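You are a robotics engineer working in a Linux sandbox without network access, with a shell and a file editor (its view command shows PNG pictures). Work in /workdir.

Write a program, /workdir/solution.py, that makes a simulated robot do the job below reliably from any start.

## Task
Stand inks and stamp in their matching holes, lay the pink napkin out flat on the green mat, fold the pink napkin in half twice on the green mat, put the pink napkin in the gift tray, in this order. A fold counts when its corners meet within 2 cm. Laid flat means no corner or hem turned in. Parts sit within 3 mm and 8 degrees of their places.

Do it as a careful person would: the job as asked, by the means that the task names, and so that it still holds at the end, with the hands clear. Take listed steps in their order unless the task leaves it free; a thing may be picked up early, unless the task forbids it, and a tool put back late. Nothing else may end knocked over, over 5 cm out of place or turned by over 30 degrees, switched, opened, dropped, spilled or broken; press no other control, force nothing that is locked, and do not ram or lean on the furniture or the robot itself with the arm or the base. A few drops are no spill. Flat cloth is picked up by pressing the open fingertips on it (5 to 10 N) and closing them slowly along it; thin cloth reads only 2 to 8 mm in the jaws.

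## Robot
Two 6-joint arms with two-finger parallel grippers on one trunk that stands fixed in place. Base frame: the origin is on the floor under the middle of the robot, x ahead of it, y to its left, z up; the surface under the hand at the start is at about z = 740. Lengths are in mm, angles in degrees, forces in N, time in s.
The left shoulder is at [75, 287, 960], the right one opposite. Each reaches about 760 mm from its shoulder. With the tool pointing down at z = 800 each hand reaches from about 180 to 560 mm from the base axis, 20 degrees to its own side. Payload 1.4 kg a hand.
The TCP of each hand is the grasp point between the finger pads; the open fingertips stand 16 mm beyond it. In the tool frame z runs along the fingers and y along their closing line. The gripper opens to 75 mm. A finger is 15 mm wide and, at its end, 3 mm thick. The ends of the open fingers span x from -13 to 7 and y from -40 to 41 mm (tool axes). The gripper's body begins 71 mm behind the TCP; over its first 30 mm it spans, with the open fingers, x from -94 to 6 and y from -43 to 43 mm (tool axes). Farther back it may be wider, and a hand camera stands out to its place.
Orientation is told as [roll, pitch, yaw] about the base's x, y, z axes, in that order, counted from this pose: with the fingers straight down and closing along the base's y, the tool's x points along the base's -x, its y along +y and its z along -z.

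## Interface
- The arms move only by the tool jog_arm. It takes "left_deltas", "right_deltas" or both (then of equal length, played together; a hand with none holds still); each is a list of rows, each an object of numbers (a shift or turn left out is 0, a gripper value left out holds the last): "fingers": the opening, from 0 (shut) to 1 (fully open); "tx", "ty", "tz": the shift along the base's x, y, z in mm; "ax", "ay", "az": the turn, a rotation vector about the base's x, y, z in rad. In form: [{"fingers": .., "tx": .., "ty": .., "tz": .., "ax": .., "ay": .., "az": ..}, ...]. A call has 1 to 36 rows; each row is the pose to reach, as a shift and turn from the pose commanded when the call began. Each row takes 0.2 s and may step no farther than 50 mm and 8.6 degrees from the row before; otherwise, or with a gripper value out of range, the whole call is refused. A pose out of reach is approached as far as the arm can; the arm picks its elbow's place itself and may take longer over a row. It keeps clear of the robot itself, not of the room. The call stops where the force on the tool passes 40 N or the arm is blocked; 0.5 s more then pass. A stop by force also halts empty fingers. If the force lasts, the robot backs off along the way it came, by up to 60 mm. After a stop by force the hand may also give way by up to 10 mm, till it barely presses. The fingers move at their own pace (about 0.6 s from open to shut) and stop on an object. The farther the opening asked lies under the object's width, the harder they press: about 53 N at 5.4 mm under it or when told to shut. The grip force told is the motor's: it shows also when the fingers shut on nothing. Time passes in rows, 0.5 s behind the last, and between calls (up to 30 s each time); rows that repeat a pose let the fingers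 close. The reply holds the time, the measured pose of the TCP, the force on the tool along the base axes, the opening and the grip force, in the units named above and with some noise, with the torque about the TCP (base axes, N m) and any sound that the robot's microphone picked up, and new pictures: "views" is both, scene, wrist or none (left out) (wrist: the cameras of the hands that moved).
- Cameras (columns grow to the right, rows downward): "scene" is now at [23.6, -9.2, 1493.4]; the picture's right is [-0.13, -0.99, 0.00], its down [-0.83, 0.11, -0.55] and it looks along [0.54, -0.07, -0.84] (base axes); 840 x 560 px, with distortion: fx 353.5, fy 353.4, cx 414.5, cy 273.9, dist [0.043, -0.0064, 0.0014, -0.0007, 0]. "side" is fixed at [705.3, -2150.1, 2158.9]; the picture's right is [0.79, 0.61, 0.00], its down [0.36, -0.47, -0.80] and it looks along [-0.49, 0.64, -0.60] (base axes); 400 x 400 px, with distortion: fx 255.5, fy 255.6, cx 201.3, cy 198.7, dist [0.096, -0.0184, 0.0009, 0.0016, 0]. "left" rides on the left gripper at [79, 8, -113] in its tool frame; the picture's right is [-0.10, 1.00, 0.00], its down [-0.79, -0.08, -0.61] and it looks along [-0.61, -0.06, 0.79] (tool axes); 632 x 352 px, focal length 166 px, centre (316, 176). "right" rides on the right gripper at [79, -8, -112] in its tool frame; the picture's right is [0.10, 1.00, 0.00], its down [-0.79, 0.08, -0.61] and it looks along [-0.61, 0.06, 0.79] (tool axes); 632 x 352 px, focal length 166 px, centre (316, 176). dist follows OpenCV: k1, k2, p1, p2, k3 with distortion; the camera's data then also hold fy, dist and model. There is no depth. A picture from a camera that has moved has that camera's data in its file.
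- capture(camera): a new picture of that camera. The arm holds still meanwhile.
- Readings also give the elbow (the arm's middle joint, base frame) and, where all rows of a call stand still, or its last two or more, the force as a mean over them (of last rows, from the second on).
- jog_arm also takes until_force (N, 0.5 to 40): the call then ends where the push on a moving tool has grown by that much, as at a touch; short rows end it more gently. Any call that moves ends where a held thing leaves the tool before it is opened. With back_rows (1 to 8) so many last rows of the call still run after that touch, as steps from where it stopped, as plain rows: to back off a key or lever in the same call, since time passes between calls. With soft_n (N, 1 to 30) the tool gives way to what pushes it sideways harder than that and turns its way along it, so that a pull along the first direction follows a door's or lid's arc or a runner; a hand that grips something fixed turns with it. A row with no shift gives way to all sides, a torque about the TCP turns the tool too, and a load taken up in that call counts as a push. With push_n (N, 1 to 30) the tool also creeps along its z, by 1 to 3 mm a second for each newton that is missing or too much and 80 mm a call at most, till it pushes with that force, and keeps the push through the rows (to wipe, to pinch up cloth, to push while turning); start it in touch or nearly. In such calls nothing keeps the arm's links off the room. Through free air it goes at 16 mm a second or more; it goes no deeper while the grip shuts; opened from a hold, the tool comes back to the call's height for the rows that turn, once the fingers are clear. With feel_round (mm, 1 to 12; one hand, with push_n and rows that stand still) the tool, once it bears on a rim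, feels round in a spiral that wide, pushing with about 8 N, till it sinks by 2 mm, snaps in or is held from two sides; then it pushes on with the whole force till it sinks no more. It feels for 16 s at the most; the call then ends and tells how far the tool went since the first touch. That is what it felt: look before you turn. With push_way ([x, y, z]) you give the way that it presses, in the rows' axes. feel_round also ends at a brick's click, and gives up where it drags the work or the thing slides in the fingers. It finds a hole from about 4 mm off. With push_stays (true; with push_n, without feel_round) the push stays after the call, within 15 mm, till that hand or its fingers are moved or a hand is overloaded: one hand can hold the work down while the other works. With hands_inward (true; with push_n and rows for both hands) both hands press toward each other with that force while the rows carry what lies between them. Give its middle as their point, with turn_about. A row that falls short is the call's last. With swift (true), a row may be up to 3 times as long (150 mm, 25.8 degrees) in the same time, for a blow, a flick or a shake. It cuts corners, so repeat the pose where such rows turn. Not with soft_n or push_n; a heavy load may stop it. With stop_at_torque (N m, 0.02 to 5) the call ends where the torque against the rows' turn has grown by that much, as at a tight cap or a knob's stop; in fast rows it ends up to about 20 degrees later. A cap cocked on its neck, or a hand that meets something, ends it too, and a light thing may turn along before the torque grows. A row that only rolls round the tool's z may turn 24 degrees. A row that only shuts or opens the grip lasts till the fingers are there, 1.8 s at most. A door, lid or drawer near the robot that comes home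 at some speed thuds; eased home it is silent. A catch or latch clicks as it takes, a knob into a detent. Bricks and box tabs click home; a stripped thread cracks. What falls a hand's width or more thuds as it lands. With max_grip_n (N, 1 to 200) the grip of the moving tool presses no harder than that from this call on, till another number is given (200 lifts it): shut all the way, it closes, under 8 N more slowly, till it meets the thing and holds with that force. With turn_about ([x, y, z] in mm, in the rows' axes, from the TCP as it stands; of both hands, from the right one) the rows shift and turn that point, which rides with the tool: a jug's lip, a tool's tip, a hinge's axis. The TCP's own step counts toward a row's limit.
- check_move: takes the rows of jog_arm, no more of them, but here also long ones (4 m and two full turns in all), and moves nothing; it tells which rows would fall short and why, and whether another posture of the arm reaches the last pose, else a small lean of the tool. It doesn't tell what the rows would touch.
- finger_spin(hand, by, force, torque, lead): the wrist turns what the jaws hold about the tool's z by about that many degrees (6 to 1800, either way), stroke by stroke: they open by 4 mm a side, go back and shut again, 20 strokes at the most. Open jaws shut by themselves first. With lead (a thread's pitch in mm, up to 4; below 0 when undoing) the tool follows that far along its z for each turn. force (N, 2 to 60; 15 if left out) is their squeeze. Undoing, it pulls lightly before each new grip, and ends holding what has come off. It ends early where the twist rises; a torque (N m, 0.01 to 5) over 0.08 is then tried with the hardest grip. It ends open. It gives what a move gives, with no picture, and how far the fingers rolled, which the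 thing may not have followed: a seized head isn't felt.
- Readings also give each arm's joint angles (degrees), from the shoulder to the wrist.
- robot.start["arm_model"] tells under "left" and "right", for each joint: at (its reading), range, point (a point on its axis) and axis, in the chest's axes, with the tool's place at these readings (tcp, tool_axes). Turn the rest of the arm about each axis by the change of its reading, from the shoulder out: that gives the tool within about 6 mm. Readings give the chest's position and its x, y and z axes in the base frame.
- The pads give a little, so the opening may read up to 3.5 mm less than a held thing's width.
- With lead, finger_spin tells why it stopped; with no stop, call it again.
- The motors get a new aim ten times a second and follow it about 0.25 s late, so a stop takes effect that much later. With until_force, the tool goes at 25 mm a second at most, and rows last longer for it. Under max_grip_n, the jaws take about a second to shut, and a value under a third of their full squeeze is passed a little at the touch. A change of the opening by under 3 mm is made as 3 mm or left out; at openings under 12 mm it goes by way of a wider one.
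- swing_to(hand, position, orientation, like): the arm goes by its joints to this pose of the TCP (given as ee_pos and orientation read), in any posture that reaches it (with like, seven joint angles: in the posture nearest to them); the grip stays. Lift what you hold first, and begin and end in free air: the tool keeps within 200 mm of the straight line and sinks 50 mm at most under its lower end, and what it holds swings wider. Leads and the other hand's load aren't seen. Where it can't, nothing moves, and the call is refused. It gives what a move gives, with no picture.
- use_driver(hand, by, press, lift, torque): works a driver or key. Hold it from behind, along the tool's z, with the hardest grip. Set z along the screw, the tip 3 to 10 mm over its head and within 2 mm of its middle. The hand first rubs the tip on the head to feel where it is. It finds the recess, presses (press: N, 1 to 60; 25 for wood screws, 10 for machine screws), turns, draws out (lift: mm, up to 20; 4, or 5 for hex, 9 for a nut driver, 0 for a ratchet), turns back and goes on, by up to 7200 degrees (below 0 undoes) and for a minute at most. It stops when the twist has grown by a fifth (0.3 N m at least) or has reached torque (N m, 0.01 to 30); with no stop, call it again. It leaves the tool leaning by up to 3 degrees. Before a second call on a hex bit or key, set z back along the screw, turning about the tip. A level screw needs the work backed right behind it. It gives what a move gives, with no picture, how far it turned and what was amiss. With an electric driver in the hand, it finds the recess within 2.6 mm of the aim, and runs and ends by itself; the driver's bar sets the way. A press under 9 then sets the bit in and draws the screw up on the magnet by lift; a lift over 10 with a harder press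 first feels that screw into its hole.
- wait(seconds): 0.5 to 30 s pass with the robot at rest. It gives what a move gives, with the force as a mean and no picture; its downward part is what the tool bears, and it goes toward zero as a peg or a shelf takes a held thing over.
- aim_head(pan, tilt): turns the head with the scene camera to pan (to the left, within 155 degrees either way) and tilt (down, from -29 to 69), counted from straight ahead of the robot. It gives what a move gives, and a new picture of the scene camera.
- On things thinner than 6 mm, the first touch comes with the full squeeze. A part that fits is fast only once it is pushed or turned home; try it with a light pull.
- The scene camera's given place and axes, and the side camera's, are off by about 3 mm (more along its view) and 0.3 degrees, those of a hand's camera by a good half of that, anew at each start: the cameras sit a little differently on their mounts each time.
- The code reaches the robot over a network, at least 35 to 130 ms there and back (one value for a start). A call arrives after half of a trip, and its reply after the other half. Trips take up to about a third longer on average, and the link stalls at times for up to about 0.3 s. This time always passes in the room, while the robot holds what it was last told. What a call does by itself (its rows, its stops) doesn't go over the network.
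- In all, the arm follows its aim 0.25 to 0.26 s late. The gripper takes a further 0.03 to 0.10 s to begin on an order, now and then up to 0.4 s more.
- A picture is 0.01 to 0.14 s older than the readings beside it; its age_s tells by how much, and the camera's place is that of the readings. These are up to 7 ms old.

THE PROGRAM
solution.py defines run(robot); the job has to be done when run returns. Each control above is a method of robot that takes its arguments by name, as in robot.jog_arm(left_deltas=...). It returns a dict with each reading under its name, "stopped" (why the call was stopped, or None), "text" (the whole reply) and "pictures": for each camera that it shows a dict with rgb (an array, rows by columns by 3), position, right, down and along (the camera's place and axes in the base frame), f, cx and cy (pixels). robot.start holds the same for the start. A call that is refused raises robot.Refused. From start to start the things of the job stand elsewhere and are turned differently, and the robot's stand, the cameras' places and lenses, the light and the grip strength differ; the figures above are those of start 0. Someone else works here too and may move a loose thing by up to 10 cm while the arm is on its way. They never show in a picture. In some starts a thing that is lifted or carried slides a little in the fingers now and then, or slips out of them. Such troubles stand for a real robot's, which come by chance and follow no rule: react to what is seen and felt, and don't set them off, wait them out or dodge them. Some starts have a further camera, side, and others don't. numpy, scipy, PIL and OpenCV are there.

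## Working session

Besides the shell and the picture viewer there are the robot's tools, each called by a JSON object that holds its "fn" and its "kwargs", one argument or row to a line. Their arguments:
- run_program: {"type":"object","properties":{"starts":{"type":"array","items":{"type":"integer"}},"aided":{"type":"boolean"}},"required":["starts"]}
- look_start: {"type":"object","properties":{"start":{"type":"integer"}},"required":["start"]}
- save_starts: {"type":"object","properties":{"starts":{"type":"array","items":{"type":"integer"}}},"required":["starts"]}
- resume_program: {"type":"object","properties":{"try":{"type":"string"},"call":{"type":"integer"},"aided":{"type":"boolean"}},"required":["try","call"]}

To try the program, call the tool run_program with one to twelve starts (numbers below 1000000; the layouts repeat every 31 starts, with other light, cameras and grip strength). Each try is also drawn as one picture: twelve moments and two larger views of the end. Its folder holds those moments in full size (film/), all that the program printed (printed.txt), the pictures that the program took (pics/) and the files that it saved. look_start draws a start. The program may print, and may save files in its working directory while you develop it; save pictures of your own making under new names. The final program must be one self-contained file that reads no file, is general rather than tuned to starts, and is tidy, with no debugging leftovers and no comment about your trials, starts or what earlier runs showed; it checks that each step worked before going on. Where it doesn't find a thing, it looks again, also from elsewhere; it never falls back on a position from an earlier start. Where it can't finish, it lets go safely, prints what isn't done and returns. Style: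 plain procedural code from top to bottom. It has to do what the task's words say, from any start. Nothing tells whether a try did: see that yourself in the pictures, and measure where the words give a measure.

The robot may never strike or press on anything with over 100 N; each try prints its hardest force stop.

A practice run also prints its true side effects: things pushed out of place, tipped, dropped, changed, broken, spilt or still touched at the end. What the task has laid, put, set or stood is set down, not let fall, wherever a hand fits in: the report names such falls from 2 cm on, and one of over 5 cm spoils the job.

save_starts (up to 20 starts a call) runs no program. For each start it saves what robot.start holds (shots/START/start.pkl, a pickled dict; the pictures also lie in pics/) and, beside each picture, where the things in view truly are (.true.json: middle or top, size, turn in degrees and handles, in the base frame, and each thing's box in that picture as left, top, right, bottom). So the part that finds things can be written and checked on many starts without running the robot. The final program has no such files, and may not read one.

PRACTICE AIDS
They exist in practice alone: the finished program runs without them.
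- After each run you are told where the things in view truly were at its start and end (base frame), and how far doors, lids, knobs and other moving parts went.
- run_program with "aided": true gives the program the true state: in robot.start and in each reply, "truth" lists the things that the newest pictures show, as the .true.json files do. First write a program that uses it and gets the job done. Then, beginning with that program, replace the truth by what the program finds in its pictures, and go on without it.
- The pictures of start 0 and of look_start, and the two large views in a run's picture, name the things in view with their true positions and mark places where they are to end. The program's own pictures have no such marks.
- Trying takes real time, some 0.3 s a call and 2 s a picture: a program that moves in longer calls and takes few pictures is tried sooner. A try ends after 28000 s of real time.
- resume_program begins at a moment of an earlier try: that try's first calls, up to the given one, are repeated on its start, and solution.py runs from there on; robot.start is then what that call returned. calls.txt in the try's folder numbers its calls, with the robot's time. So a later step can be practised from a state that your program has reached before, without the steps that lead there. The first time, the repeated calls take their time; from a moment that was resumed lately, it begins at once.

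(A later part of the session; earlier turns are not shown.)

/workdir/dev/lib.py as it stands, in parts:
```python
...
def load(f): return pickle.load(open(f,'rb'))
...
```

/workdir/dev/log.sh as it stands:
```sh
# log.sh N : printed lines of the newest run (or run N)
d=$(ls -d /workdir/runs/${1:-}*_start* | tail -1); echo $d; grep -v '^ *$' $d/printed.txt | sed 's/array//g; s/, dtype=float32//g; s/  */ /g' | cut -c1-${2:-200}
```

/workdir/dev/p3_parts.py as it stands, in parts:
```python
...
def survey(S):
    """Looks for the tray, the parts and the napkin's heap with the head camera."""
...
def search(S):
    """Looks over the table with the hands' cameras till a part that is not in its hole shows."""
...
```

```bash
cd /workdir; cat dev/p2_see.py
```

```text
# ---------------------------------------------------------------- finding the inks, the stamp and the tray

# Hue (degrees), its spread and the saturation of each colour, with the table taken as white.
COLOURS = {'blue': (-133, 25, 0.45), 'red': (-3, 13, 0.45), 'yellow': (46, 9, 0.55), 'green': (126, 27, 0.28),
           'brown': (28, 10, 0.42), 'pink': (-32, 24, 0.13)}
# The parts' shapes as (radius, height) from the foot up: sides and ends of the coloured outline, arcs that show as
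# edges (1: the far half, -1: the near half), heights of solid colour and of the label, and (height, width) to grip at.
INK = {'radius': 13, 'sides': [(13, 5), (13, 31), (13, 34), (13, 37), (10, 50), (10, 53), (10, 56)],
       'ends': [(10, 58, 1), (13, 1.5, -1)], 'arcs': [(13, 9.4, -1), (13, 28.2, -1), (10, 58, -1)],
       'solid': (33, 42, 50), 'label': (15, 22), 'grips': ((28, 26), (44, 20))}
STAMP = {'radius': 15, 'sides': [(15, 6), (15, 11), (15, 16), (15, 21), (7.7, 33), (12, 47), (12, 50)],
         'ends': [(11, 53, 1), (15, 3, -1)], 'arcs': [(15, 22, -1)],
         'solid': (10, 20, 32), 'label': (), 'grips': ((32, 23), (40, 23))}
PARTS = {'blue': INK, 'red': INK, 'yellow': INK, 'green': INK, 'brown': STAMP}
# The tray in its own frame: outer half size, the holes with their rings' outer radii, and the free floor.
TRAY_HALF = np.array([105.0, 140.0])
HOLES = {'blue': (-80.3, -106.3), 'red': (-41.2, -106.3), 'yellow': (-2.0, -106.3), 'green': (37.1, -106.3),
         'brown': (78.3, -106.3)}
RINGS = {'blue': 18.7, 'red': 18.7, 'yellow': 18.7, 'green': 18.7, 'brown': 20.7}
FLOOR_MIDDLE = np.array([0.0, 31.0])
FLOOR_HALF = np.array([101.0, 105.0])
STRIP_Z = 763.0
FLOOR_Z = 745.0
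RIM_Z = 768.0


def likeness(pic, *colours):
    """For each pixel, from 0 to 1, how much it has one of these colours."""
    hue, saturation, value = cv2.split(cv2.cvtColor(np.float32(smooth(pic, 0.7) / pic['white']), cv2.COLOR_RGB2HSV))
    return np.max([np.exp(-(wrap(hue - middle) / spread) ** 4) * np.minimum(saturation * value / (value + 0.05) / full, 1)
                   for middle, spread, full in map(COLOURS.get, colours)], 0)


def edge_pixels(pic, sides, arcs, feet, axes, step):
    """Pixels just inside and just outside of a part's edges, for each of these feet and axes."""
    view = feet + 30 * axes - pic['position']
    aside = unit(np.cross(axes, view))
    upward = unit(np.cross(view, aside))
    ahead = np.cross(aside, axes)
    ahead *= np.sign((ahead * upward).sum(1))[:, None]
    marks = [(way * r, 0, h, way, 0) for r, h in sides for way in (-1, 1)]
    marks += [(r * np.cos(a), way * r * np.sin(a), h, np.cos(a), way * np.sin(a))
              for r, h, way in arcs for a in np.radians([30, 50, 70, 90, 110, 130, 150])]
    marks = np.array(marks)
    points = feet[:, None] + marks[:, :3] @ np.stack([aside, ahead, axes], 1)
    outward = step * np.linalg.norm(view, axis=1)[:, None, None] / pic['f'] * (marks[:, 3:] @ np.stack([aside, upward], 1))
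    return project(pic, points - outward), project(pic, points + outward)


def part_scores(pic, image, shape, feet, axes):
    """How well a part, with its foot and axis at each of these places, fits the image of its colour."""
    inside, outside = edge_pixels(pic, shape['sides'], shape['ends'], feet, axes, 1.4)
    solid = sample(image, project(pic, feet[:, None] + axes[:, None] * np.array(shape['solid'])[:, None]))
    score = (sample(image, inside) - sample(image, outside)).mean(1) * solid.mean(1)
    facing = unit(np.cross(np.cross(axes, pic['position'] - feet), axes))
    for h in shape['label']:
        score *= 1 - 0.3 * sample(image, project(pic, feet + h * axes + shape['radius'] * facing))
    return score * in_picture(pic, project(pic, feet + 30 * axes))


def fit_part(pic, shape, foot, axis, free):
    """Sets a part's foot and axis exactly on the edges in the picture; free: rows of (shift, change of the axis)."""
    image = np.log(smooth(pic, 0.6) + 25)
    for size, reach in ((1.0, 6), (0.5, 2), (0.25, 2)):
        steps = size * grid(*[range(-reach, reach + 1)] * len(free)) @ np.array(free, float)
        feet, axes = foot + steps[:, :3], unit(axis + steps[:, 3:])
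        inside, outside = edge_pixels(pic, shape['sides'], shape['ends'] + shape['arcs'], feet, axes, 0.8)
        scores = np.sqrt(np.linalg.norm(sample(image, inside) - sample(image, outside), axis=-1) + 0.02).mean(1)
        foot, axis = feet[scores.argmax()], axes[scores.argmax()]
    return foot, axis, scores.max()


def best_places(scores, places, apart, count):
    """The best scores, with their places, that lie some way apart."""
    found, scores = [], scores.copy()
    while len(found) < count and len(scores) and scores.max() > 0.08:
        found.append((scores.max(), places[scores.argmax()]))
        scores[np.linalg.norm(places[:, :2] - found[-1][1][:2], axis=1) < apart] = 0
    return found


def standing_parts(pic, colour, low, high, z=TABLE_Z + 1):
    """Scores and foot points of the likeliest places, within a box, where this part stands."""
    image, shape = likeness(pic, colour), PARTS[colour]
    feet = grid(np.arange(low[0], high[0], 2.5), np.arange(low[1], high[1], 2.5), [z])
    feet = feet[sample(image, project(pic, feet + UP * shape['solid'][1])) > 0.4]
    found = []
    for _, foot in best_places(part_scores(pic, image, shape, feet, np.tile(UP, (len(feet), 1))), feet, 20, 4):
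        near = foot + grid(np.arange(-3, 3.1, 0.4), np.arange(-3, 3.1, 0.4), [0])
        scores = part_scores(pic, image, shape, near, np.tile(UP, (len(near), 1)))
        found.append((scores.max(), near[scores > 0.97 * scores.max()].mean(0)))
    return sorted(found, key=lambda entry: -entry[0])


def circle(middle, radius, count):
    turns = np.linspace(0, 2 * np.pi, count, endpoint=False)
    return np.asarray(middle, float) + radius * np.c_[np.cos(turns), np.sin(turns)]


def tray_scores(pic, images, frames):
    """How well the tray fits the picture in each of these frames: rings on a white strip, and a brown floor."""
    def seen(image, points, z):
        c, s = np.cos(frames[:, 2:]), np.sin(frames[:, 2:])
        x, y = frames[:, :1] + c * points[:, 0] - s * points[:, 1], frames[:, 1:2] + s * points[:, 0] + c * points[:, 1]
        return sample(image, project(pic, np.stack([x, y, np.full_like(x, z)], -1))).mean(1)

    rings = np.mean([seen(images[colour], circle(hole, RINGS[colour] - 2.3, 12), STRIP_Z) for colour, hole in HOLES.items()], 0)
    strip = seen(images['any'], grid(np.linspace(-90, 90, 9), [-131, -81]), STRIP_Z)
    floor = seen(images['brown'], grid([-85, 0, 85], [-50, 30, 120]), STRIP_Z - 10)
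    return rings * (1 - strip) * (0.5 + 0.5 * floor)


def find_tray(pic, low, high):
    """The tray's frame, with its middle looked for within a box, or None."""
    images = {colour: likeness(pic, colour) for colour in HOLES}
    images['any'] = np.max(list(images.values()), 0)
    middles = grid(np.arange(low[0] - 130, high[0] + 130, 5), np.arange(low[1] - 130, high[1] + 130, 5), [STRIP_Z])
    frames = []
    for colour in ('blue', 'red', 'yellow'):
        near = middles[sample(cv2.dilate(images[colour], square(9)), project(pic, middles)) > 0.3]
        ring = np.c_[circle((0, 0), 16, 12), np.zeros(12)]
        for _, middle in best_places(sample(images[colour], project(pic, near[:, None] + ring)).mean(1), near, 8, 8):
            frames += [np.r_[from_frame(np.r_[middle[:2], turn], -np.array(HOLES[colour]), 0)[:2], turn]
                       for turn in np.radians(np.arange(0, 360, 3))]
    if not frames:
        return None
    frames = np.array(frames)
    for size in (3, 1.5, 0.7):
        best = frames[tray_scores(pic, images, frames).argmax()]
        strip = from_frame(best, [0, -106], 0)[:2]
        frames = np.array([np.r_[from_frame(np.r_[strip + size * v[:2], best[2] + size * v[2] / 120], [0, 106], 0)[:2],
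                                 best[2] + size * v[2] / 120] for v in grid(*[range(-2, 3)] * 3)])
    scores = tray_scores(pic, images, frames)
    return frames[scores.argmax()] if scores.max() > 0.25 else None


def place_by_tray(pic, tray, filled):
    """The picture with its camera placed by those parts of the rings that the filled holes leave in view, or None."""
    light = (smooth(pic, 0.6) / pic['white']).min(2)
    to_white = np.array([way for way in circle((0, 0), 1, 48) if abs(way[1]) > 0.35] * len(HOLES))
    count = len(to_white) // len(HOLES)
    marks = np.repeat(list(HOLES.values()), count, 0) + np.repeat(list(RINGS.values()), count)[:, None] * to_white
    sight = (to_frame(tray, pic['position']) - marks) / (pic['position'][2] - STRIP_Z)
    in_view = np.ones(len(marks), bool)
    for colour, height in itertools.product(filled, range(8, 41, 8)):
        in_view &= np.linalg.norm(marks + height * sight - HOLES[colour], axis=1) > 16.5
    marks, to_white, seen = marks[in_view], to_white[in_view], pic
    for reach in (6, 3, 1.5):
        offsets = np.arange(-reach - 1, reach + 1.01, 0.25)
        scans = project(seen, from_frame(tray, marks[:, None] + to_white[:, None] * offsets[:, None], STRIP_Z))
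        profiles = sample(light, scans)
        rise = profiles[:, 8:] - profiles[:, :-8]
        weights = np.maximum(rise - 0.7 * rise.max(1, keepdims=True), 0) + 1e-9
        found = (weights[..., None] * scans[:, 4:-4]).sum(1) / weights.sum(1)[:, None]
        good = in_picture(pic, scans).all(1) & (rise.max(1) > 0.2 * profiles.max(1)) & (profiles.max(1) > 0.2)
        if good.sum() < 20:
            return None

        def errors(v):
            off = to_frame(tray, on_plane(nudged(pic, v), found[good], STRIP_Z)) - marks[good]
            return np.r_[softened((off * to_white[good]).sum(1) - v[6], 0.15 * reach), v / [8, 8, 3, 0.7, 0.7, 2, 0.3] * 0.5]

        fit = least_squares(errors, np.zeros(7))
        seen = nudged(pic, fit.x)
    return seen if np.sum(np.abs(fit.fun[:-7]) < 0.3) > max(20, 0.6 * good.sum()) else None
```

```bash
cd /workdir; for s in 5 8 17 19; do echo "== $s"; grep -v '^ *$' runs/053_start$s/printed.txt | sed 's/array//g; s/, dtype=float32//g; s/  */ /g' | grep -E '==|SETBACK|hand over|NOTE|stopped' | cut -c1-150 | awk '{k=$4$5; if (seen[k]++<3) print}' | head -24; done
```

```text
== 5
[29 55s r57] == blue [504.3 559.2 745. ] 4.131130256462469 40.263060280063996 22.0 (28, 26) [ 276.3 -201.9 741. ]
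[29 55s r58] hand over right blue [352.1 -0.3 742. ] 1.6666666666666667 4.3921560393223835 12.0 (28, 26)
[50 85s r88] == blue [504.3 559.2 745. ] 4.131130256462469 40.263060280063996 22.0 (28, 26) [352.5 -3.1 741. ]
[87 135s r151] == blue [503.1 555.7 745. ] 3.2977969231291357 29.987076267502704 22.0 (28, 26) [ 429.6 -497.5 741. ]
[87 135s r151] hand over right blue [352.1 -0.3 742. ] 0.0 -28.115094136051543 12.0 (28, 26)
[89 140s r155] SETBACK blue
[91 143s r160] hand over right blue [352.1 -0.3 742. ] 0.8606276659645834 -38.15224724323945 12.0 (28, 26)
[93 148s r163] SETBACK blue
[97 156s r171] SETBACK blue
[99 158s r176] == red [464.4 549.3 745. ] 3.2977969231291357 31.655960122150443 22.0 (28, 26) [ 407.1 -221.4 741. ]
[120 188s r204] == red [464.4 549.8 745. ] 3.2977969231291357 31.701000267448922 22.0 (28, 26) [351.6 -1.9 741. ]
[153 235s r264] == yellow [427.2 543.9 745. ] 4.131130256462469 23.598634120573323 22.0 (28, 26) [ 371.4 -312.5 741. ]
[174 265s r294] == yellow [427.2 543.9 745. ] 4.131130256462469 23.598634120573323 22.0 (28, 26) [351. -1.4 741. ]
[208 312s r348] == green [387.8 536.5 745. ] 4.683331535121598 25.809971049477703 22.0 (28, 26) [ 299.5 -318.4 741. ]
[215 321s r357] SETBACK green
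[217 324s r361] == green [387.8 536.5 745. ] 6.3076248983448115 15.809971049477703 26.0 (28, 26) [ 299.9 -318.7 741. ]
[226 335s r372] SETBACK green
[228 338s r376] == green [387.8 536.5 745. ] 5.780161825282327 25.809971049477703 26.0 (28, 26) [ 299.7 -318.3 741. ]
[236 348s r386] SETBACK green
[238 351s r390] == brown [347.2 529.6 745. ] 3.2 38.63509956469853 18.0 (32, 23) [ 330.4 -231. 741. ]
[257 378s r420] == brown [347.2 529.6 745. ] 3.2 38.63509956469853 18.0 (32, 23) [349.2 -1.3 741. ]
[267 391s r431] SETBACK brown
[269 394s r436] == brown [347.3 529.3 745. ] 4.675964121036868 38.59682175778734 18.0 (32, 23) [349. -1.4 741. ]
[278 407s r448] SETBACK brown
== 8
[29 55s r57] == brown [646.3 251.3 745. ] 4.8 -4.751665846823684 26.0 (32, 23) [ 385. -235.7 741. ]
[29 55s r57] hand over right brown [333.2 4.8 742. ] 2.0 11.197818973356098 12.0 (32, 23)
[49 85s r88] == brown [646.3 251.3 745. ] 4.8 -4.751665846823684 26.0 (32, 23) [338.2 -2.6 741. ]
[116 174s r196] SETBACK brown
[118 177s r201] == brown [656.7 250.5 745. ] 7.548183813983852 5.259902520193312 30.0 (32, 23) [338.4 2.4 741. ]
[150 221s r256] == green [618.1 232.2 745. ] 4.3578111113068925 3.068744836980194 22.0 (28, 26) [ 261.7 -181.1 741. ]
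[150 221s r257] hand over left green [333.2 4.8 742. ] 1.2 -67.25604249871049 18.0 (28, 26)
[173 252s r284] == green [618.1 232.2 745. ] 4.370236832506844 3.0714903215878033 22.0 (28, 26) [319.2 17.2 741. ]
[221 315s r369] == yellow [574.1 216.9 745. ] 4.330240378561542 10.818524323246715 18.0 (28, 26) [ 416.2 -344. 741. ]
[221 315s r369] hand over right yellow [333.2 4.8 742. ] 0.0 -7.042588520144376 12.0 (28, 26)
[243 346s r405] == yellow [574.1 216.9 745. ] 4.330240378561542 10.818524323246715 18.0 (28, 26) [334.5 4.8 741. ]
[280 394s r463] == red [534. 203.8 745. ] 4.452014459625843 18.524627848652607 14.0 (28, 26) [ 280.2 -290.2 741. ]
[298 421s r493] == red [534. 203.8 745. ] 4.452014459625843 18.524627848652607 14.0 (28, 26) [334.5 0.8 741. ]
[331 464s r546] == blue [495.2 190. 745. ] 4.452014459625843 15.81250209704011 14.0 (28, 26) [ 529.2 -343.8 741. ]
[350 494s r583] == blue [494.6 189.9 745. ] 4.452014459625843 15.78067002268741 14.0 (28, 26) [336.1 1.7 741. ]
== 17
[29 56s r63] == brown [482.3 400.1 745. ] 2.4 13.336378664805718 10.0 (32, 23) [ 271.3 -352.4 741. ]
[29 56s r63] hand over right brown [347.7 -2.2 742. ] 4.4 -13.920522042734241 0.0 (32, 23)
[50 88s r97] == brown [482.3 400.1 745. ] 2.4 13.336378664805718 10.0 (32, 23) [344.5 -6.5 741. ]
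[84 137s r150] == green [467.8 359.3 745. ] 6.952014459625843 68.27228145148874 14.0 (28, 26) [ 304.4 -217.7 741. ]
[84 137s r150] hand over right green [347.7 -2.2 742. ] 0.0 18.605155975938818 12.0 (28, 26)
[103 165s r178] == green [467.8 359.3 745. ] 6.952014459625843 68.27228145148874 14.0 (28, 26) [346.2 -6. 741. ]
[134 212s r238] == yellow [455.5 318.8 745. ] 7.239096461601519 -77.28492330572679 10.0 (28, 26) [ 194.6 -264.6 741. ]
[134 212s r238] hand over left yellow [347.7 -2.2 742. ] 18.102395176263098 -136.59278755684542 54.0 (28, 26)
NOTE 140 ["left hand out of reach, approached as far as the arm can: row 3 (row 3: the arm would meet the robot's body; short by 14.0 mm and 1.0 degre
[141 226s r251] SETBACK yellow
NOTE 142 ["left hand out of reach, approached as far as the arm can: row 1 (row 1: the arm would meet the robot's body; short by 24.0 mm and 0.0 degre
[145 232s r259] == yellow [455.5 318.8 745. ] 7.99347076874764 -77.28492330572679 10.0 (28, 26) [ 182.6 -250.2 741. ]
NOTE 146 ["left hand out of reach, approached as far as the arm can: row 26 (row 26: the arm would meet the robot's body; short by 18.0 mm and 0.0 deg
[147 241s r267] SETBACK yellow
[149 246s r274] == yellow [455.5 318.8 745. ] 8.059484969728706 -77.28462090744837 10.0 (28, 26) [ 182.6 -250.2 741. ]
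[151 255s r283] SETBACK yellow
[153 260s r290] == red [444.6 281.1 745. ] 0.5724297949348511 -2.8120270840967354 10.0 (28, 26) [ 283.9 -277. 741. ]
[171 288s r323] == red [444.8 281. 745. ] 0.5724297949348511 -2.819939443747825 10.0 (28, 26) [346.7 -4. 741. ]
[207 338s r388] == blue [433.7 242.9 745. ] 6.405763128268185 -78.69415253998757 10.0 (28, 26) [ 413. -320. 741.]
[229 372s r427] == blue [433. 242.9 745. ] 6.405763128268185 -78.71022027668106 10.0 (28, 26) [347.5 -2.3 741. ]
== 19
[29 55s r55] == brown [579.2 191.9 745. ] 2.4 -11.759560300096034 14.0 (32, 23) [ 262. -348.8 741. ]
[29 55s r55] hand over right brown [329.3 21.4 742. ] 5.333333333333334 -53.59022186349465 12.0 (32, 23)
[31 60s r60] SETBACK brown
[33 62s r65] == brown [579.5 191.5 745. ] 4.621974546780073 -11.79480979843468 18.0 (32, 23) [ 318.1 -383.7 741. ]
[33 62s r65] hand over right brown [329.3 21.4 742. ] 12.636784513295911 -7.957062051764829 12.0 (32, 23)
[53 94s r99] == brown [579.2 191.9 745. ] 4.543117052247437 -21.759560300096034 14.0 (32, 23) [329.5 20.3 741. ]
[120 186s r207] SETBACK brown
[188 280s r330] SETBACK brown
[190 283s r335] == green [514.9 176.4 745. ] 0.5724297949348511 -15.200860066324568 10.0 (28, 26) [ 282.8 -405.5 741. ]
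[190 283s r335] hand over right green [279. -53.4 742. ] 0.0 -25.347613433317022 12.0 (28, 26)
[213 318s r376] == green [514.9 176.4 745. ] 0.5724297949348511 -15.19838541983921 10.0 (28, 26) [273.5 -58.7 741. ]
[247 366s r432] == yellow [476.9 155.9 745. ] 6.118681126292511 30.927991948258054 14.0 (28, 26) [ 383.4 -310.5 741. ]
[268 397s r462] == yellow [476.9 155.9 745. ] 6.118681126292511 30.927991948258054 14.0 (28, 26) [279.3 -54.4 741. ]
[300 444s r520] == red [436.9 131.9 745. ] 6.118681126292511 25.962873287187335 14.0 (28, 26) [ 222.5 -222.4 741. ]
[319 473s r552] == red [437.7 132.4 745. ] 6.118681126292511 26.07233450077394 14.0 (28, 26) [282.4 -59.2 741. ]
[352 520s r611] == blue [398.6 111.4 745. ] 6.4528099669411905 20.876262183224327 18.0 (28, 26) [ 352.1 -402.7 741. ]
[370 547s r642] == blue [399.1 111.3 745. ] 6.68422134630057 20.89750082715655 18.0 (28, 26) [280.7 -56.6 741. ]
[434 639s r776] SETBACK blue
[436 642s r781] == blue [401.2 109.8 745. ] 8.501513213503863 20.85549026335922 22.0 (28, 26) [281.6 -50.6 741. ]
[503 736s r904] SETBACK blue
[570 834s r1040] SETBACK blue
```

```bash
cd /workdir; L(){ grep -v '^ *$' runs/053_start$1/printed.txt | sed 's/array//g; s/, dtype=float32//g; s/  */ /g; s/np.float64//g'; }; L 19 | awk '/^\[53 /{p=1} /^\[190 /{p=0} p' | cut -c1-140 | head -42; echo ....; L 19 | awk '/^\[370 /{p=1} p' | cut -c1-140 | head -24
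```

```text
[53 94s r99] == brown [579.2 191.9 745. ] 4.543117052247437 -21.759560300096034 14.0 (32, 23) [329.5 20.3 741. ]
[55 99s r104] sight brown [(0.54, ([ 5.5, -5. , 0. ])), (0.16, ([-9.5, 7.2, 0. ]))]
[63 108s r111] sight brown [(0.49, ([ 2. , -1.1, 0. ])), (0.19, ([-14.6, 5.7, 0. ]))]
[65 110s r113] gripped 21.0 [ 1. -0.6 0.7]
[66 111s r115] held True err (([0.3, 0.5]), 0) [12. 0.7 27.8]
[66 111s r115] carry at 758
[76 125s r130] above [ 3.4 -0.5] 5.7 true (([-1.6, 0.5]), 767.0, 12)
[77 126s r131] (3, -3, 12) [-1.1 -1.6] -2.6 [2.6, -0.3, 2.9]
[78 127s r133] (-4, -9, 12) [-3.1 -1.5] -9.3 [12.2, -2.1, -2.4]
[79 129s r136] (-4, -14, 8) [-1.9 -1.1] -4.3 [-13.3, 2.6, 3.6]
[80 131s r139] (-3, -19, 4) [-1.9 -0.7] -5.0 [-13.5, 3.8, 5.3]
[81 132s r141] (-2, -23, 1) [-0.9 -0.7] -5.2 [-15.2, 3.9, 6.6]
[82 134s r143] (-1, -27, 0) [ 0.2 -0.2] -5.8 [-15.9, 4.2, 8.4]
[92 145s r155] above [6.4 0.9] 8.1 true (([1.4, 0.5]), 769.0, 12)
[93 146s r157] (3, -3, 12) [-0.9 -1. ] -1.6 [1.6, 1.3, 2.4]
[94 148s r159] (-4, -9, 12) [-4.5 -0.7] -9.5 [13.0, -3.3, -2.7]
[95 149s r162] (-4, -14, 8) [-3.3 0.6] -5.5 [-12.0, 3.1, 3.6]
[96 151s r164] (-3, -19, 4) [-3.2 0.7] -5.8 [-14.1, 3.6, 4.9]
[97 153s r166] (-2, -23, 1) [-2.8 1. ] -6.2 [-15.6, 2.5, 6.2]
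[98 154s r167] (-1, -27, 0) [-2. 1.1] -6.4 [-16.1, 4.4, 8.2]
[108 166s r185] above [4.2 0.2] 6.8 true (([-1.6, 1.5]), 768.0, 12)
[109 167s r186] (3, -3, 12) [-2. -1.6] -1.7 [0.8, -0.3, 2.6]
[110 168s r189] (-4, -9, 12) [-3.5 -0.6] -8.8 [11.0, -2.4, -2.7]
[111 170s r192] (-4, -14, 8) [-1.8 -0.4] -5.0 [-13.6, 2.3, 4.1]
[112 172s r194] (-3, -19, 4) [-1.8 -0.1] -5.9 [-13.4, 3.6, 7.0]
[113 173s r196] (-2, -23, 1) [-1.4 -0.1] -5.9 [-14.0, 5.0, 7.3]
[114 175s r197] (-1, -27, 0) [-0.4 0.5] -6.3 [-14.8, 4.1, 7.7]
[115 177s r200] carry at 785
[118 183s r205] set down [-2.3 1.4 4.8]
[120 186s r207] SETBACK brown
[122 189s r212] == brown [564.9 195.5 745. ] 3.998820504546541 -1.6989095010356685 10.0 (32, 23) [326.4 24.8 741. ]
[124 194s r216] sight brown [(0.51, ([ 3.8, -5. , 0. ])), (0.17, ([-8.3, 9.9, 0. ]))]
[131 202s r225] sight brown [(0.51, ([ 2.2, -2.7, 0. ])), (0.21, ([-4.7, 13.4, 0. ]))]
[133 204s r228] gripped 21.3 [ 1.8 -1.4 2.6]
[134 205s r230] held True err (([0.3, 0.5]), 1) [10.8 0.1 30.7]
[134 205s r230] carry at 758
[145 220s r247] above [ 7.1 -0.7] 8.1 true (([2.4, 0.5]), 769.0, 13)
[146 221s r249] (3, -3, 12) [1.9 1. ] 0.6 [1.0, -0.8, 3.9]
[147 222s r251] (-4, -9, 12) [-4.9 1.8] -9.3 [13.3, -1.3, -1.8]
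[148 224s r253] (-4, -14, 8) [-1.5 -0. ] -3.2 [-13.1, 3.2, 4.2]
[149 226s r255] (-3, -19, 4) [-1.5 0.1] -4.0 [-13.9, 2.0, 4.9]
[150 227s r258] (-2, -23, 1) [-0. 0.3] -5.1 [-14.6, 3.3, 6.7]
....
[370 547s r642] == blue [399.1 111.3 745. ] 6.68422134630057 20.89750082715655 18.0 (28, 26) [280.7 -56.6 741. ]
[372 552s r646] sight blue [(0.71, ([-0.7, -7.1, 0. ])), (0.2, ([-7.6, 7. , 0. ]))]
[379 560s r653] sight blue [(0.57, ([ 1. , -0.1, 0. ])), (0.16, ([-9. , 18.4, 0. ]))]
[381 563s r657] gripped 24.4 [-0.9 -0.7 0.4]
[382 564s r658] held True err (([-0.7, 1.5]), 0) [12.7 0.4 21.5]
[382 564s r658] carry at 820
[391 577s r678] above [5.1 0.2] 6.7 true (([2.1, 0.5]), 767.0, 12)
[392 578s r680] (3, -3, 12) [3.1 1.4] 0.7 [1.0, 0.0, 4.6]
[393 580s r682] (-4, -9, 12) [ 2.1 -0.3] -1.4 [2.5, -2.1, 9.0]
[394 582s r685] (-4, -14, 8) [ 1.7 -0. ] -2.0 [-7.9, 5.8, 8.1]
[395 584s r688] (-3, -19, 4) [ 2.2 -0.5] -2.9 [-9.2, 4.2, 10.4]
[396 585s r690] (-2, -23, 1) [ 2.7 -0.3] -3.1 [-8.9, 4.1, 13.1]
[397 586s r693] (-1, -27, 0) [ 2.6 -0.3] -4.1 [-9.5, 4.4, 16.8]
[406 597s r711] above [5.4 0.3] 7.1 true (([2.1, 0.5]), 768.0, 12)
[407 598s r712] (3, -3, 12) [4.3 1.5] 2.1 [1.9, -0.7, 3.6]
[408 599s r715] (-4, -9, 12) [ 1.2 -0.3] -1.9 [2.5, -0.1, 7.3]
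[409 601s r718] (-4, -14, 8) [1.1 0.2] -2.4 [-8.7, 5.2, 6.2]
[410 603s r722] (-3, -19, 4) [ 1.3 -0.1] -3.0 [-7.9, 5.1, 10.6]
[411 605s r725] (-2, -23, 1) [ 1.5 -0.3] -3.8 [-9.7, 4.2, 13.1]
[412 606s r727] (-1, -27, 0) [ 1.6 -0.6] -4.4 [-10.1, 4.3, 17.4]
[422 617s r745] above [ 3.5 -2. ] 6.9 true (([ 2.1, -0.5]), 768.0, 12)
[423 618s r747] (3, -3, 12) [0.5 2. ] -0.5 [1.7, -0.4, 5.0]
[424 620s r749] (-4, -9, 12) [ 0.8 -0.7] -2.0 [2.2, -1.7, 6.6]
[425 622s r753] (-4, -14, 8) [ 1.1 -0.6] -2.7 [-8.7, 4.5, 6.2]
```

```bash
cd /workdir; cat > dev/ins.py <<'E'
import sys,re,glob
for f in sorted(glob.glob('runs/%s_start*/printed.txt'%sys.argv[1])):
    t=open(f).read().replace('array','').replace('np.float64','');L=t.split('\n');name='';out=[]
    for i,l in enumerate(L):
        m=re.search(r'== (\w+) \[(.*?)\] \S+ (\S+) (\S+)',l)
        if m: h=[float(x) for x in m.group(2).split()];name='%s d%d l%s'%(m.group(1)[:2],((h[0]-60)**2+(h[1]-300)**2)**.5,m.group(4)[:-2])
        if '] above ' in l:
            rows=[]
            for k in L[i+1:i+12]:
                m=re.search(r'\] \(.*?\) \[(.*?)\] (\S+) \[(.*?)\]',k)
                if m: rows.append((*[float(x) for x in m.group(1).split()],float(m.group(2)),*[float(x) for x in m.group(3).split(',')]))
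                if 'above' in k or '==' in k: break
            if rows: out.append((name,rows))
    print(f.split('/')[1],' '.join(n[:2]+('+' if r[-1][2]<-13 else '-') for n,r in out))
    if len(sys.argv)>2:
        last=None
        for n,r in out:
            if (n,r[-1][2]<-13)!=last: print('   ',n,' '.join('%.0f,%.0f,%.0f'%q[:3] for q in r),'F%.0f'%r[-1][5])
            last=(n,r[-1][2]<-13)
E
python3 dev/ins.py 053 1 | cut -c1-170
```

```text
053_start0 bl+ re+ ye+ gr+ br+
    bl d557 l22 2,-2,0 -3,-1,-10 -6,-1,-16 -6,-0,-20 -6,1,-20 -3,0,-20 F5
    re d524 l18 3,0,1 -2,-1,-9 -6,-1,-14 -6,-1,-18 -6,-0,-18 -6,-0,-19 F5
    ye d495 l14 2,-2,-2 -2,-1,-7 -3,-0,-13 -4,-0,-18 -4,-0,-19 -4,0,-19 F5
    gr d472 l18 3,-1,2 -2,-2,-8 -5,-3,-13 -5,-3,-18 -5,-2,-19 -5,-2,-19 F6
    br d447 l34 6,1,5 -1,-1,-4 -6,-2,-13 -6,-2,-18 -3,-0,-18 3,2,-19 F6
053_start1 br+ gr+ ye+ re+ bl+
    br d478 l10 3,-1,0 -4,-1,-10 -6,-1,-15 -6,0,-19 -6,-0,-20 -7,1,-20 F5
    gr d434 l18 4,1,-0 -3,-1,-8 -6,-1,-14 -7,-1,-19 -7,-1,-20 -4,-0,-20 F7
    ye d396 l14 3,-0,-2 -3,-1,-8 -4,-1,-13 -4,-1,-19 -5,-1,-19 -4,-1,-20 F8
    re d358 l14 3,-1,-2 -0,-1,-7 -1,0,-12 -1,0,-18 -2,0,-19 -2,0,-20 F9
    bl d324 l14 5,1,1 -0,-0,-6 -3,-1,-13 -4,-1,-19 -4,-2,-20 -4,-2,-20 F10
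053_start12 br+ gr+ ye+ re+ bl+
    br d615 l38 1,1,-1 -4,2,-8 -2,1,-6 5,1,-6 1,0,-19 6,0,-19 F4
    gr d605 l38 4,-2,1 -6,1,-12 -6,-0,-16 -4,-0,-19 -2,-0,-20 2,-0,-20 F6
    ye d593 l38 -1,1,-5 -1,2,-9 -5,1,-15 -5,1,-19 -3,-0,-19 0,-2,-20 F4
    re d581 l34 2,2,-2 -2,3,-9 -4,1,-15 -5,1,-18 -4,1,-19 -2,-1,-20 F4
    bl d570 l34 5,-2,2 -1,3,-9 -4,1,-13 -4,2,-19 -4,2,-19 -2,-1,-20 F5
053_start17 br+ gr+ re+ bl+
    br d434 l10 -1,0,-3 -2,0,-8 -4,-0,-14 -5,0,-19 -5,-0,-20 -5,-1,-20 F6
    gr d412 l14 4,1,-0 -1,1,-7 -4,2,-14 -4,1,-19 -5,1,-19 -4,1,-20 F7
    re d385 l10 3,-0,2 -2,1,-6 -2,-1,-13 -2,1,-18 -2,-0,-19 -2,0,-20 F6
    bl d377 l10 4,-4,-1 -0,0,-6 -5,-1,-14 -5,-1,-18 -5,-1,-19 -4,-1,-20 F6
053_start18 br+ gr+ ye+ re+ bl+
    br d299 l10 -0,-0,-1 -3,-0,-6 -3,-0,-13 -3,-0,-18 -4,0,-19 -3,-1,-20 F10
    gr d273 l18 2,-2,-0 -1,-1,-6 -6,-1,-13 -6,-1,-18 -5,-1,-19 -5,-0,-19 F15
    ye d255 l10 3,0,1 0,0,-7 -4,1,-14 -5,2,-19 -4,2,-20 -4,1,-21 F15
    re d240 l10 3,3,1 -1,0,-6 -4,1,-13 -4,1,-18 -4,1,-20 -4,0,-20 F16
    bl d232 l10 2,2,-1 -0,0,-6 -4,1,-13 -4,1,-18 -4,1,-20 -4,1,-20 F13
053_start19 br- br- br- br- br- br- gr+ ye+ re+ bl- bl- bl- bl- bl- bl- bl- bl- bl- br+ bl+
    br d530 l14 -1,-2,-3 -3,-2,-9 -2,-1,-4 -2,-1,-5 -1,-1,-5 0,-0,-6 F8
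    br d515 l10 2,1,1 -5,2,-9 -2,-0,-3 -2,0,-4 -0,0,-5 1,-0,-5 F8
    gr d471 l10 -1,-1,-2 -2,-1,-8 -6,-1,-15 -6,-0,-20 -7,-1,-21 -7,-1,-22 F4
    ye d441 l14 1,2,-2 -1,1,-6 -6,2,-15 -7,2,-20 -7,2,-21 -7,2,-22 F5
    re d413 l14 4,1,-0 -1,1,-6 -4,2,-13 -4,2,-19 -5,2,-21 -5,2,-22 F6
    bl d388 l18 3,1,1 2,-0,-1 2,-0,-2 2,-0,-3 3,-0,-3 3,-0,-4 F17
    bl d390 l22 2,1,0 2,0,-1 2,0,-2 3,-0,-2 3,0,-2 4,0,-4 F19
    bl d392 l18 1,1,-0 -0,-0,-2 -0,0,-3 0,-0,-3 1,-1,-4 1,-1,-5 F18
    br d491 l18 4,2,3 -0,1,-6 -4,1,-12 -4,1,-20 -5,1,-21 -5,1,-22 F4
    bl d391 l10 0,2,-1 -3,1,-7 -4,2,-13 -4,3,-18 -4,3,-20 -4,2,-21 F6
053_start5 bl+ re+ ye+ gr- gr+ br+
    bl d514 l22 1,-0,1 -4,1,-8 -4,-0,-15 -5,-0,-18 -5,-0,-19 -4,-1,-19 F5
    re d475 l22 2,-0,-1 -4,-0,-10 -5,1,-15 -5,-1,-18 -5,1,-19 1,0,-20 F6
    ye d440 l22 -0,-0,-3 -1,-0,-7 -4,-1,-13 -4,-0,-18 -5,-0,-19 -2,1,-19 F7
    gr d404 l22 2,-2,1 2,1,-2 1,1,-3 2,1,-2 2,1,-2 3,1,-2 F19
    gr d404 l22 0,-2,-0 -1,-0,-7 -2,-1,-12 -2,-0,-17 -2,-0,-18 -2,-0,-19 F8
    br d367 l30 -0,-1,-2 -1,-0,-4 -0,1,-11 -0,0,-17 0,1,-18 4,2,-19 F10
053_start8 br- br- br- br+ gr- gr+ ye+ re+ bl+
    br d588 l26 2,-0,-1 -4,-1,-9 1,-1,-3 4,-0,-3 5,-2,-3 5,-0,-4 F7
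    br d598 l30 -0,0,-4 -4,1,-9 -2,0,-7 -5,-1,-19 -4,-2,-20 0,-3,-21 F4
    gr d562 l22 3,-2,2 -4,1,-9 -2,0,-4 -0,-0,-4 0,-0,-4 2,-1,-4 F9
    gr d562 l22 2,-1,0 -1,1,-7 -6,1,-14 -6,0,-18 -7,1,-20 -3,-0,-20 F4
    ye d520 l18 -0,1,-2 -2,1,-10 -5,1,-13 -5,1,-19 -6,1,-20 -6,1,-21 F4
    re d483 l14 3,1,1 -2,1,-7 -3,1,-14 -3,1,-19 -4,1,-20 -4,1,-21 F4
    bl d448 l14 5,0,1 -2,1,-9 -4,1,-12 -4,1,-19 -4,1,-20 -4,1,-20 F6
```

```bash
cd /workdir; L(){ grep -v '^ *$' runs/053_start$1/printed.txt | sed 's/array//g; s/, dtype=float32//g; s/  */ /g; s/np.float64//g'; }; L 5 | awk '/^\[208 /{p=1} p' | grep -v '\] (' | cut -c1-130 | head -44; L 5 | tail -12 | cut -c1-130; ls runs/053_start5 | grep -E 'p(08|2[0-7])' | tr '\n' ' '; cat dev/pk.py
```

```text
[208 312s r348] == green [387.8 536.5 745. ] 4.683331535121598 25.809971049477703 22.0 (28, 26) [ 299.5 -318.4 741. ]
[208 312s r348] hand over right green [352.1 -0.3 742. ] 0.0 -4.395863058570011 12.0 (28, 26)
[210 316s r352] sight green [(0.52, ([-1.7, -1.4, 0. ])), (0.11, ([ 22.9, -36.2, 0. ]))]
[215 321s r357] sight green [(0.21, ([-14.8, 0.4, 0. ]))]
[215 321s r357] SETBACK green
[217 324s r361] == green [387.8 536.5 745. ] 6.3076248983448115 15.809971049477703 26.0 (28, 26) [ 299.9 -318.7 741. ]
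[217 324s r361] hand over right green [352.1 -0.3 742. ] 2.508073468077696 5.550357535477661 12.0 (28, 26)
[219 328s r365] sight green [(0.5, ([-2.2, -1.9, 0. ])), (0.12, ([ 21.2, -40.9, 0. ]))]
[226 335s r372] sight green [(0.2, ([-8.1, -2.3, 0. ]))]
[226 335s r372] SETBACK green
[228 338s r376] == green [387.8 536.5 745. ] 5.780161825282327 25.809971049477703 26.0 (28, 26) [ 299.7 -318.3 741. ]
[228 338s r376] hand over right green [352.1 -0.3 742. ] 3.3639438872113265 -34.36769082046537 12.0 (28, 26)
[230 342s r380] sight green [(0.53, ([-1.5, -1.1, 0. ])), (0.11, ([ 29.2, -34.6, 0. ]))]
[236 348s r386] sight green [(0.19, ([-7.7, 5.4, 0. ])), (0.08, ([ 5.2, -12.1, 0. ]))]
[236 348s r386] SETBACK green
[238 351s r390] == brown [347.2 529.6 745. ] 3.2 38.63509956469853 18.0 (32, 23) [ 330.4 -231. 741. ]
[238 351s r390] hand over right brown [352.1 -0.3 742. ] 2.0 14.327046320368945 12.0 (32, 23)
[240 356s r394] sight brown [(0.5, ([ 1.8, -0. , 0. ])), (0.2, ([-15.1, -5.5, 0. ]))]
[246 362s r400] sight brown [(0.46, ([1.3, 0.9, 0. ]))]
[249 365s r403] gripped 22.0 [-0.3 -0.3 1.1]
[250 366s r405] held False err (([-0.5, -0.4]), 0) [ 5.2 -0.2 32.9]
[250 366s r405] carry at 758
[253 372s r412] set down [-1.7 -1.4 6. ]
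[257 378s r420] == brown [347.2 529.6 745. ] 3.2 38.63509956469853 18.0 (32, 23) [349.2 -1.3 741. ]
[259 383s r424] sight brown [(0.27, ([ 4.8, -6.6, 0. ]))]
[267 391s r431] sight brown [(0.24, ([ 3.2, -6.2, 0. ]))]
[267 391s r431] SETBACK brown
[269 394s r436] == brown [347.3 529.3 745. ] 4.675964121036868 38.59682175778734 18.0 (32, 23) [349. -1.4 741. ]
[271 399s r442] sight brown [(0.26, ([ 4.7, -7.4, 0. ]))]
[278 407s r448] sight brown [(0.2, ([ 7.5, -14.7, 0. ])), (0.12, ([-10. , 7.3, 0. ]))]
[278 407s r448] SETBACK brown
[280 410s r453] == brown [347.3 529.3 745. ] 5.511726512559044 28.59682175778734 14.0 (32, 23) [349. -1.5 741. ]
[282 415s r456] sight brown [(0.34, ([ 6.4, -6.2, 0. ])), (0.13, ([-6.9, 6.3, 0. ]))]
[289 422s r462] sight brown [(0.2, ([ 5.5, -5.5, 0. ]))]
[289 422s r462] SETBACK brown
[291 425s r467] == blue [503.6 556.5 745. ] 9.156999416015745 30.035591113135204 22.0 (28, 26) [ 431.4 -516.9 741. ]
[291 425s r467] hand over right blue [277.1 49.8 742. ] 1.037483449079466 -40.28417828284901 12.0 (28, 26)
[293 430s r472] sight blue [(0.25, ([-6.6, 15.8, 0. ])), (0.16, ([-1.4, -9. , 0. ]))]
[300 438s r479] sight blue [(0.15, ([-9.1, -7. , 0. ])), (0.12, ([ 0.2, 12.7, 0. ]))]
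[300 438s r479] SETBACK blue
[302 440s r483] == blue [503.6 556.5 745. ] 6.810868857657155 30.035591113135204 22.0 (28, 26) [ 431.3 -516.9 741. ]
[302 440s r483] hand over right blue [277. -50.2 742. ] 3.0851884827106093 -40.29373334988039 12.0 (28, 26)
[304 445s r487] sight blue [(0.23, ([-6.8, 16.1, 0. ])), (0.15, ([-1.6, -8.9, 0. ]))]
[304 445s r487] SETBACK blue
[427 620s r704] (-2, -23, 1) [0.2 0.7] -18.0 [-7.4, -4.8, 8.5]
[428 621s r706] (-1, -27, 0) [4.2 1.5] -18.6 [-6.4, -4.3, 9.7]
[432 627s r716] == blue [509.2 559.8 745. ] 7.1938618455331325 30.044268456218575 22.0 (28, 26) [ 431.5 -516.8 741. ]
[432 627s r716] hand over right blue [327.1 -0.2 742. ] 1.3205231339603682 -40.27164621917451 12.0 (28, 26)
[434 632s r720] sight blue [(0.24, ([-7.3, 15.8, 0. ])), (0.15, ([-1.7, -9.2, 0. ]))]
[434 632s r720] SETBACK blue
[448 663s r755] == blue [508.7 559.4 745. ] 9.96454697510967 20.03230800339725 30.0 (28, 26) [ 433. -440.9 741. ]
[448 663s r755] hand over right blue [352.1 -0.3 742. ] 2.5623861071185243 -30.69988137295146 18.0 (28, 26)
[450 667s r759] sight blue []
[450 667s r759] SETBACK blue
Trouble: not in their holes: blue
Not done: standing the inks and the stamp in their holes; laying the napkin flat; folding it twice; putting it in the tray; leavin
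p087_head_survey.pkl p089_right_blue.pkl p208_head_survey.pkl p210_right_green.pkl p215_right_green.pkl p217_head_survey.pkl p219_right_green.pkl p226_right_green.pkl p228_head_survey.pkl p230_right_green.pkl p236_right_green.pkl p238_head_survey.pkl p240_right_brown.pkl p246_right_brown.pkl p250_right_held.pkl p257_head_survey.pkl p259_left_brown.pkl p267_left_brown.pkl p269_head_survey.pkl p271_left_brown.pkl p278_left_brown.pkl # pk.py out cols scale crop files...   montage of kept pictures
import sys,pickle,cv2,numpy as np
out,cols,sc=sys.argv[1],int(sys.argv[2]),float(sys.argv[3])
crop=None if sys.argv[4]=='-' else list(map(int,sys.argv[4].split(',')))
ims=[]
for f in sys.argv[5:]:
    pic=pickle.load(open(f,'rb'))[0];im=pic['rgb'][:,:,::-1]
    if 'side' in pic:
        if crop: im=im[crop[1]:crop[3],crop[0]:crop[2]]
        s=sc
    else:
        im=im[90:430,200:660];s=sc*((crop[3]-crop[1]) if crop else 352)/340
    im=cv2.resize(im,None,fx=s,fy=s,interpolation=cv2.INTER_CUBIC if s>1 else cv2.INTER_AREA)
    cv2.putText(im,f.split('/')[-1][:-4],(4,14),0,0.5,(0,255,255),1);ims.append(im)
H=max(i.shape[0] for i in ims);W=max(i.shape[1] for i in ims)
M=np.zeros(((len(ims)+cols-1)//cols*H,cols*W,3),np.uint8)
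for k,i in enumerate(ims): M[k//cols*H:k//cols*H+i.shape[0],k%cols*W:k%cols*W+i.shape[1]]=i
cv2.imwrite(out,M)
```

```bash
cd /workdir; python3 - <<'E'
import pickle,cv2,numpy as np
R='runs/053_start'
def g(f,crop=None,s=1):
    im=pickle.load(open(R+f,'rb'))[0]['rgb'][:,:,::-1]
    if crop: im=im[crop[1]:crop[3],crop[0]:crop[2]]
    return cv2.resize(im,(400,300),interpolation=cv2.INTER_CUBIC)
import glob
l8=sorted(glob.glob(R+'8/p*survey.pkl'))[-1].split('start')[1]
l5=sorted(glob.glob(R+'5/p*survey.pkl'))[-1].split('start')[1]
print(l8,l5)
ims=[g(l5,(0,100,400,400)),g('5/p215_right_green.pkl',(166,90,466,315)),g('5/p267_left_brown.pkl',(166,90,466,315)),
     g(l8,(240,100,400,220)),g('17/p134_head_survey.pkl',(400,260,800,560)),g('5/p259_left_brown.pkl',(166,90,466,315))]
cv2.imwrite('v.png',np.vstack([np.hstack(ims[:3]),np.hstack(ims[3:])]))
E
```

```text
8/p385_head_survey.pkl 5/p452_head_survey.pkl
```

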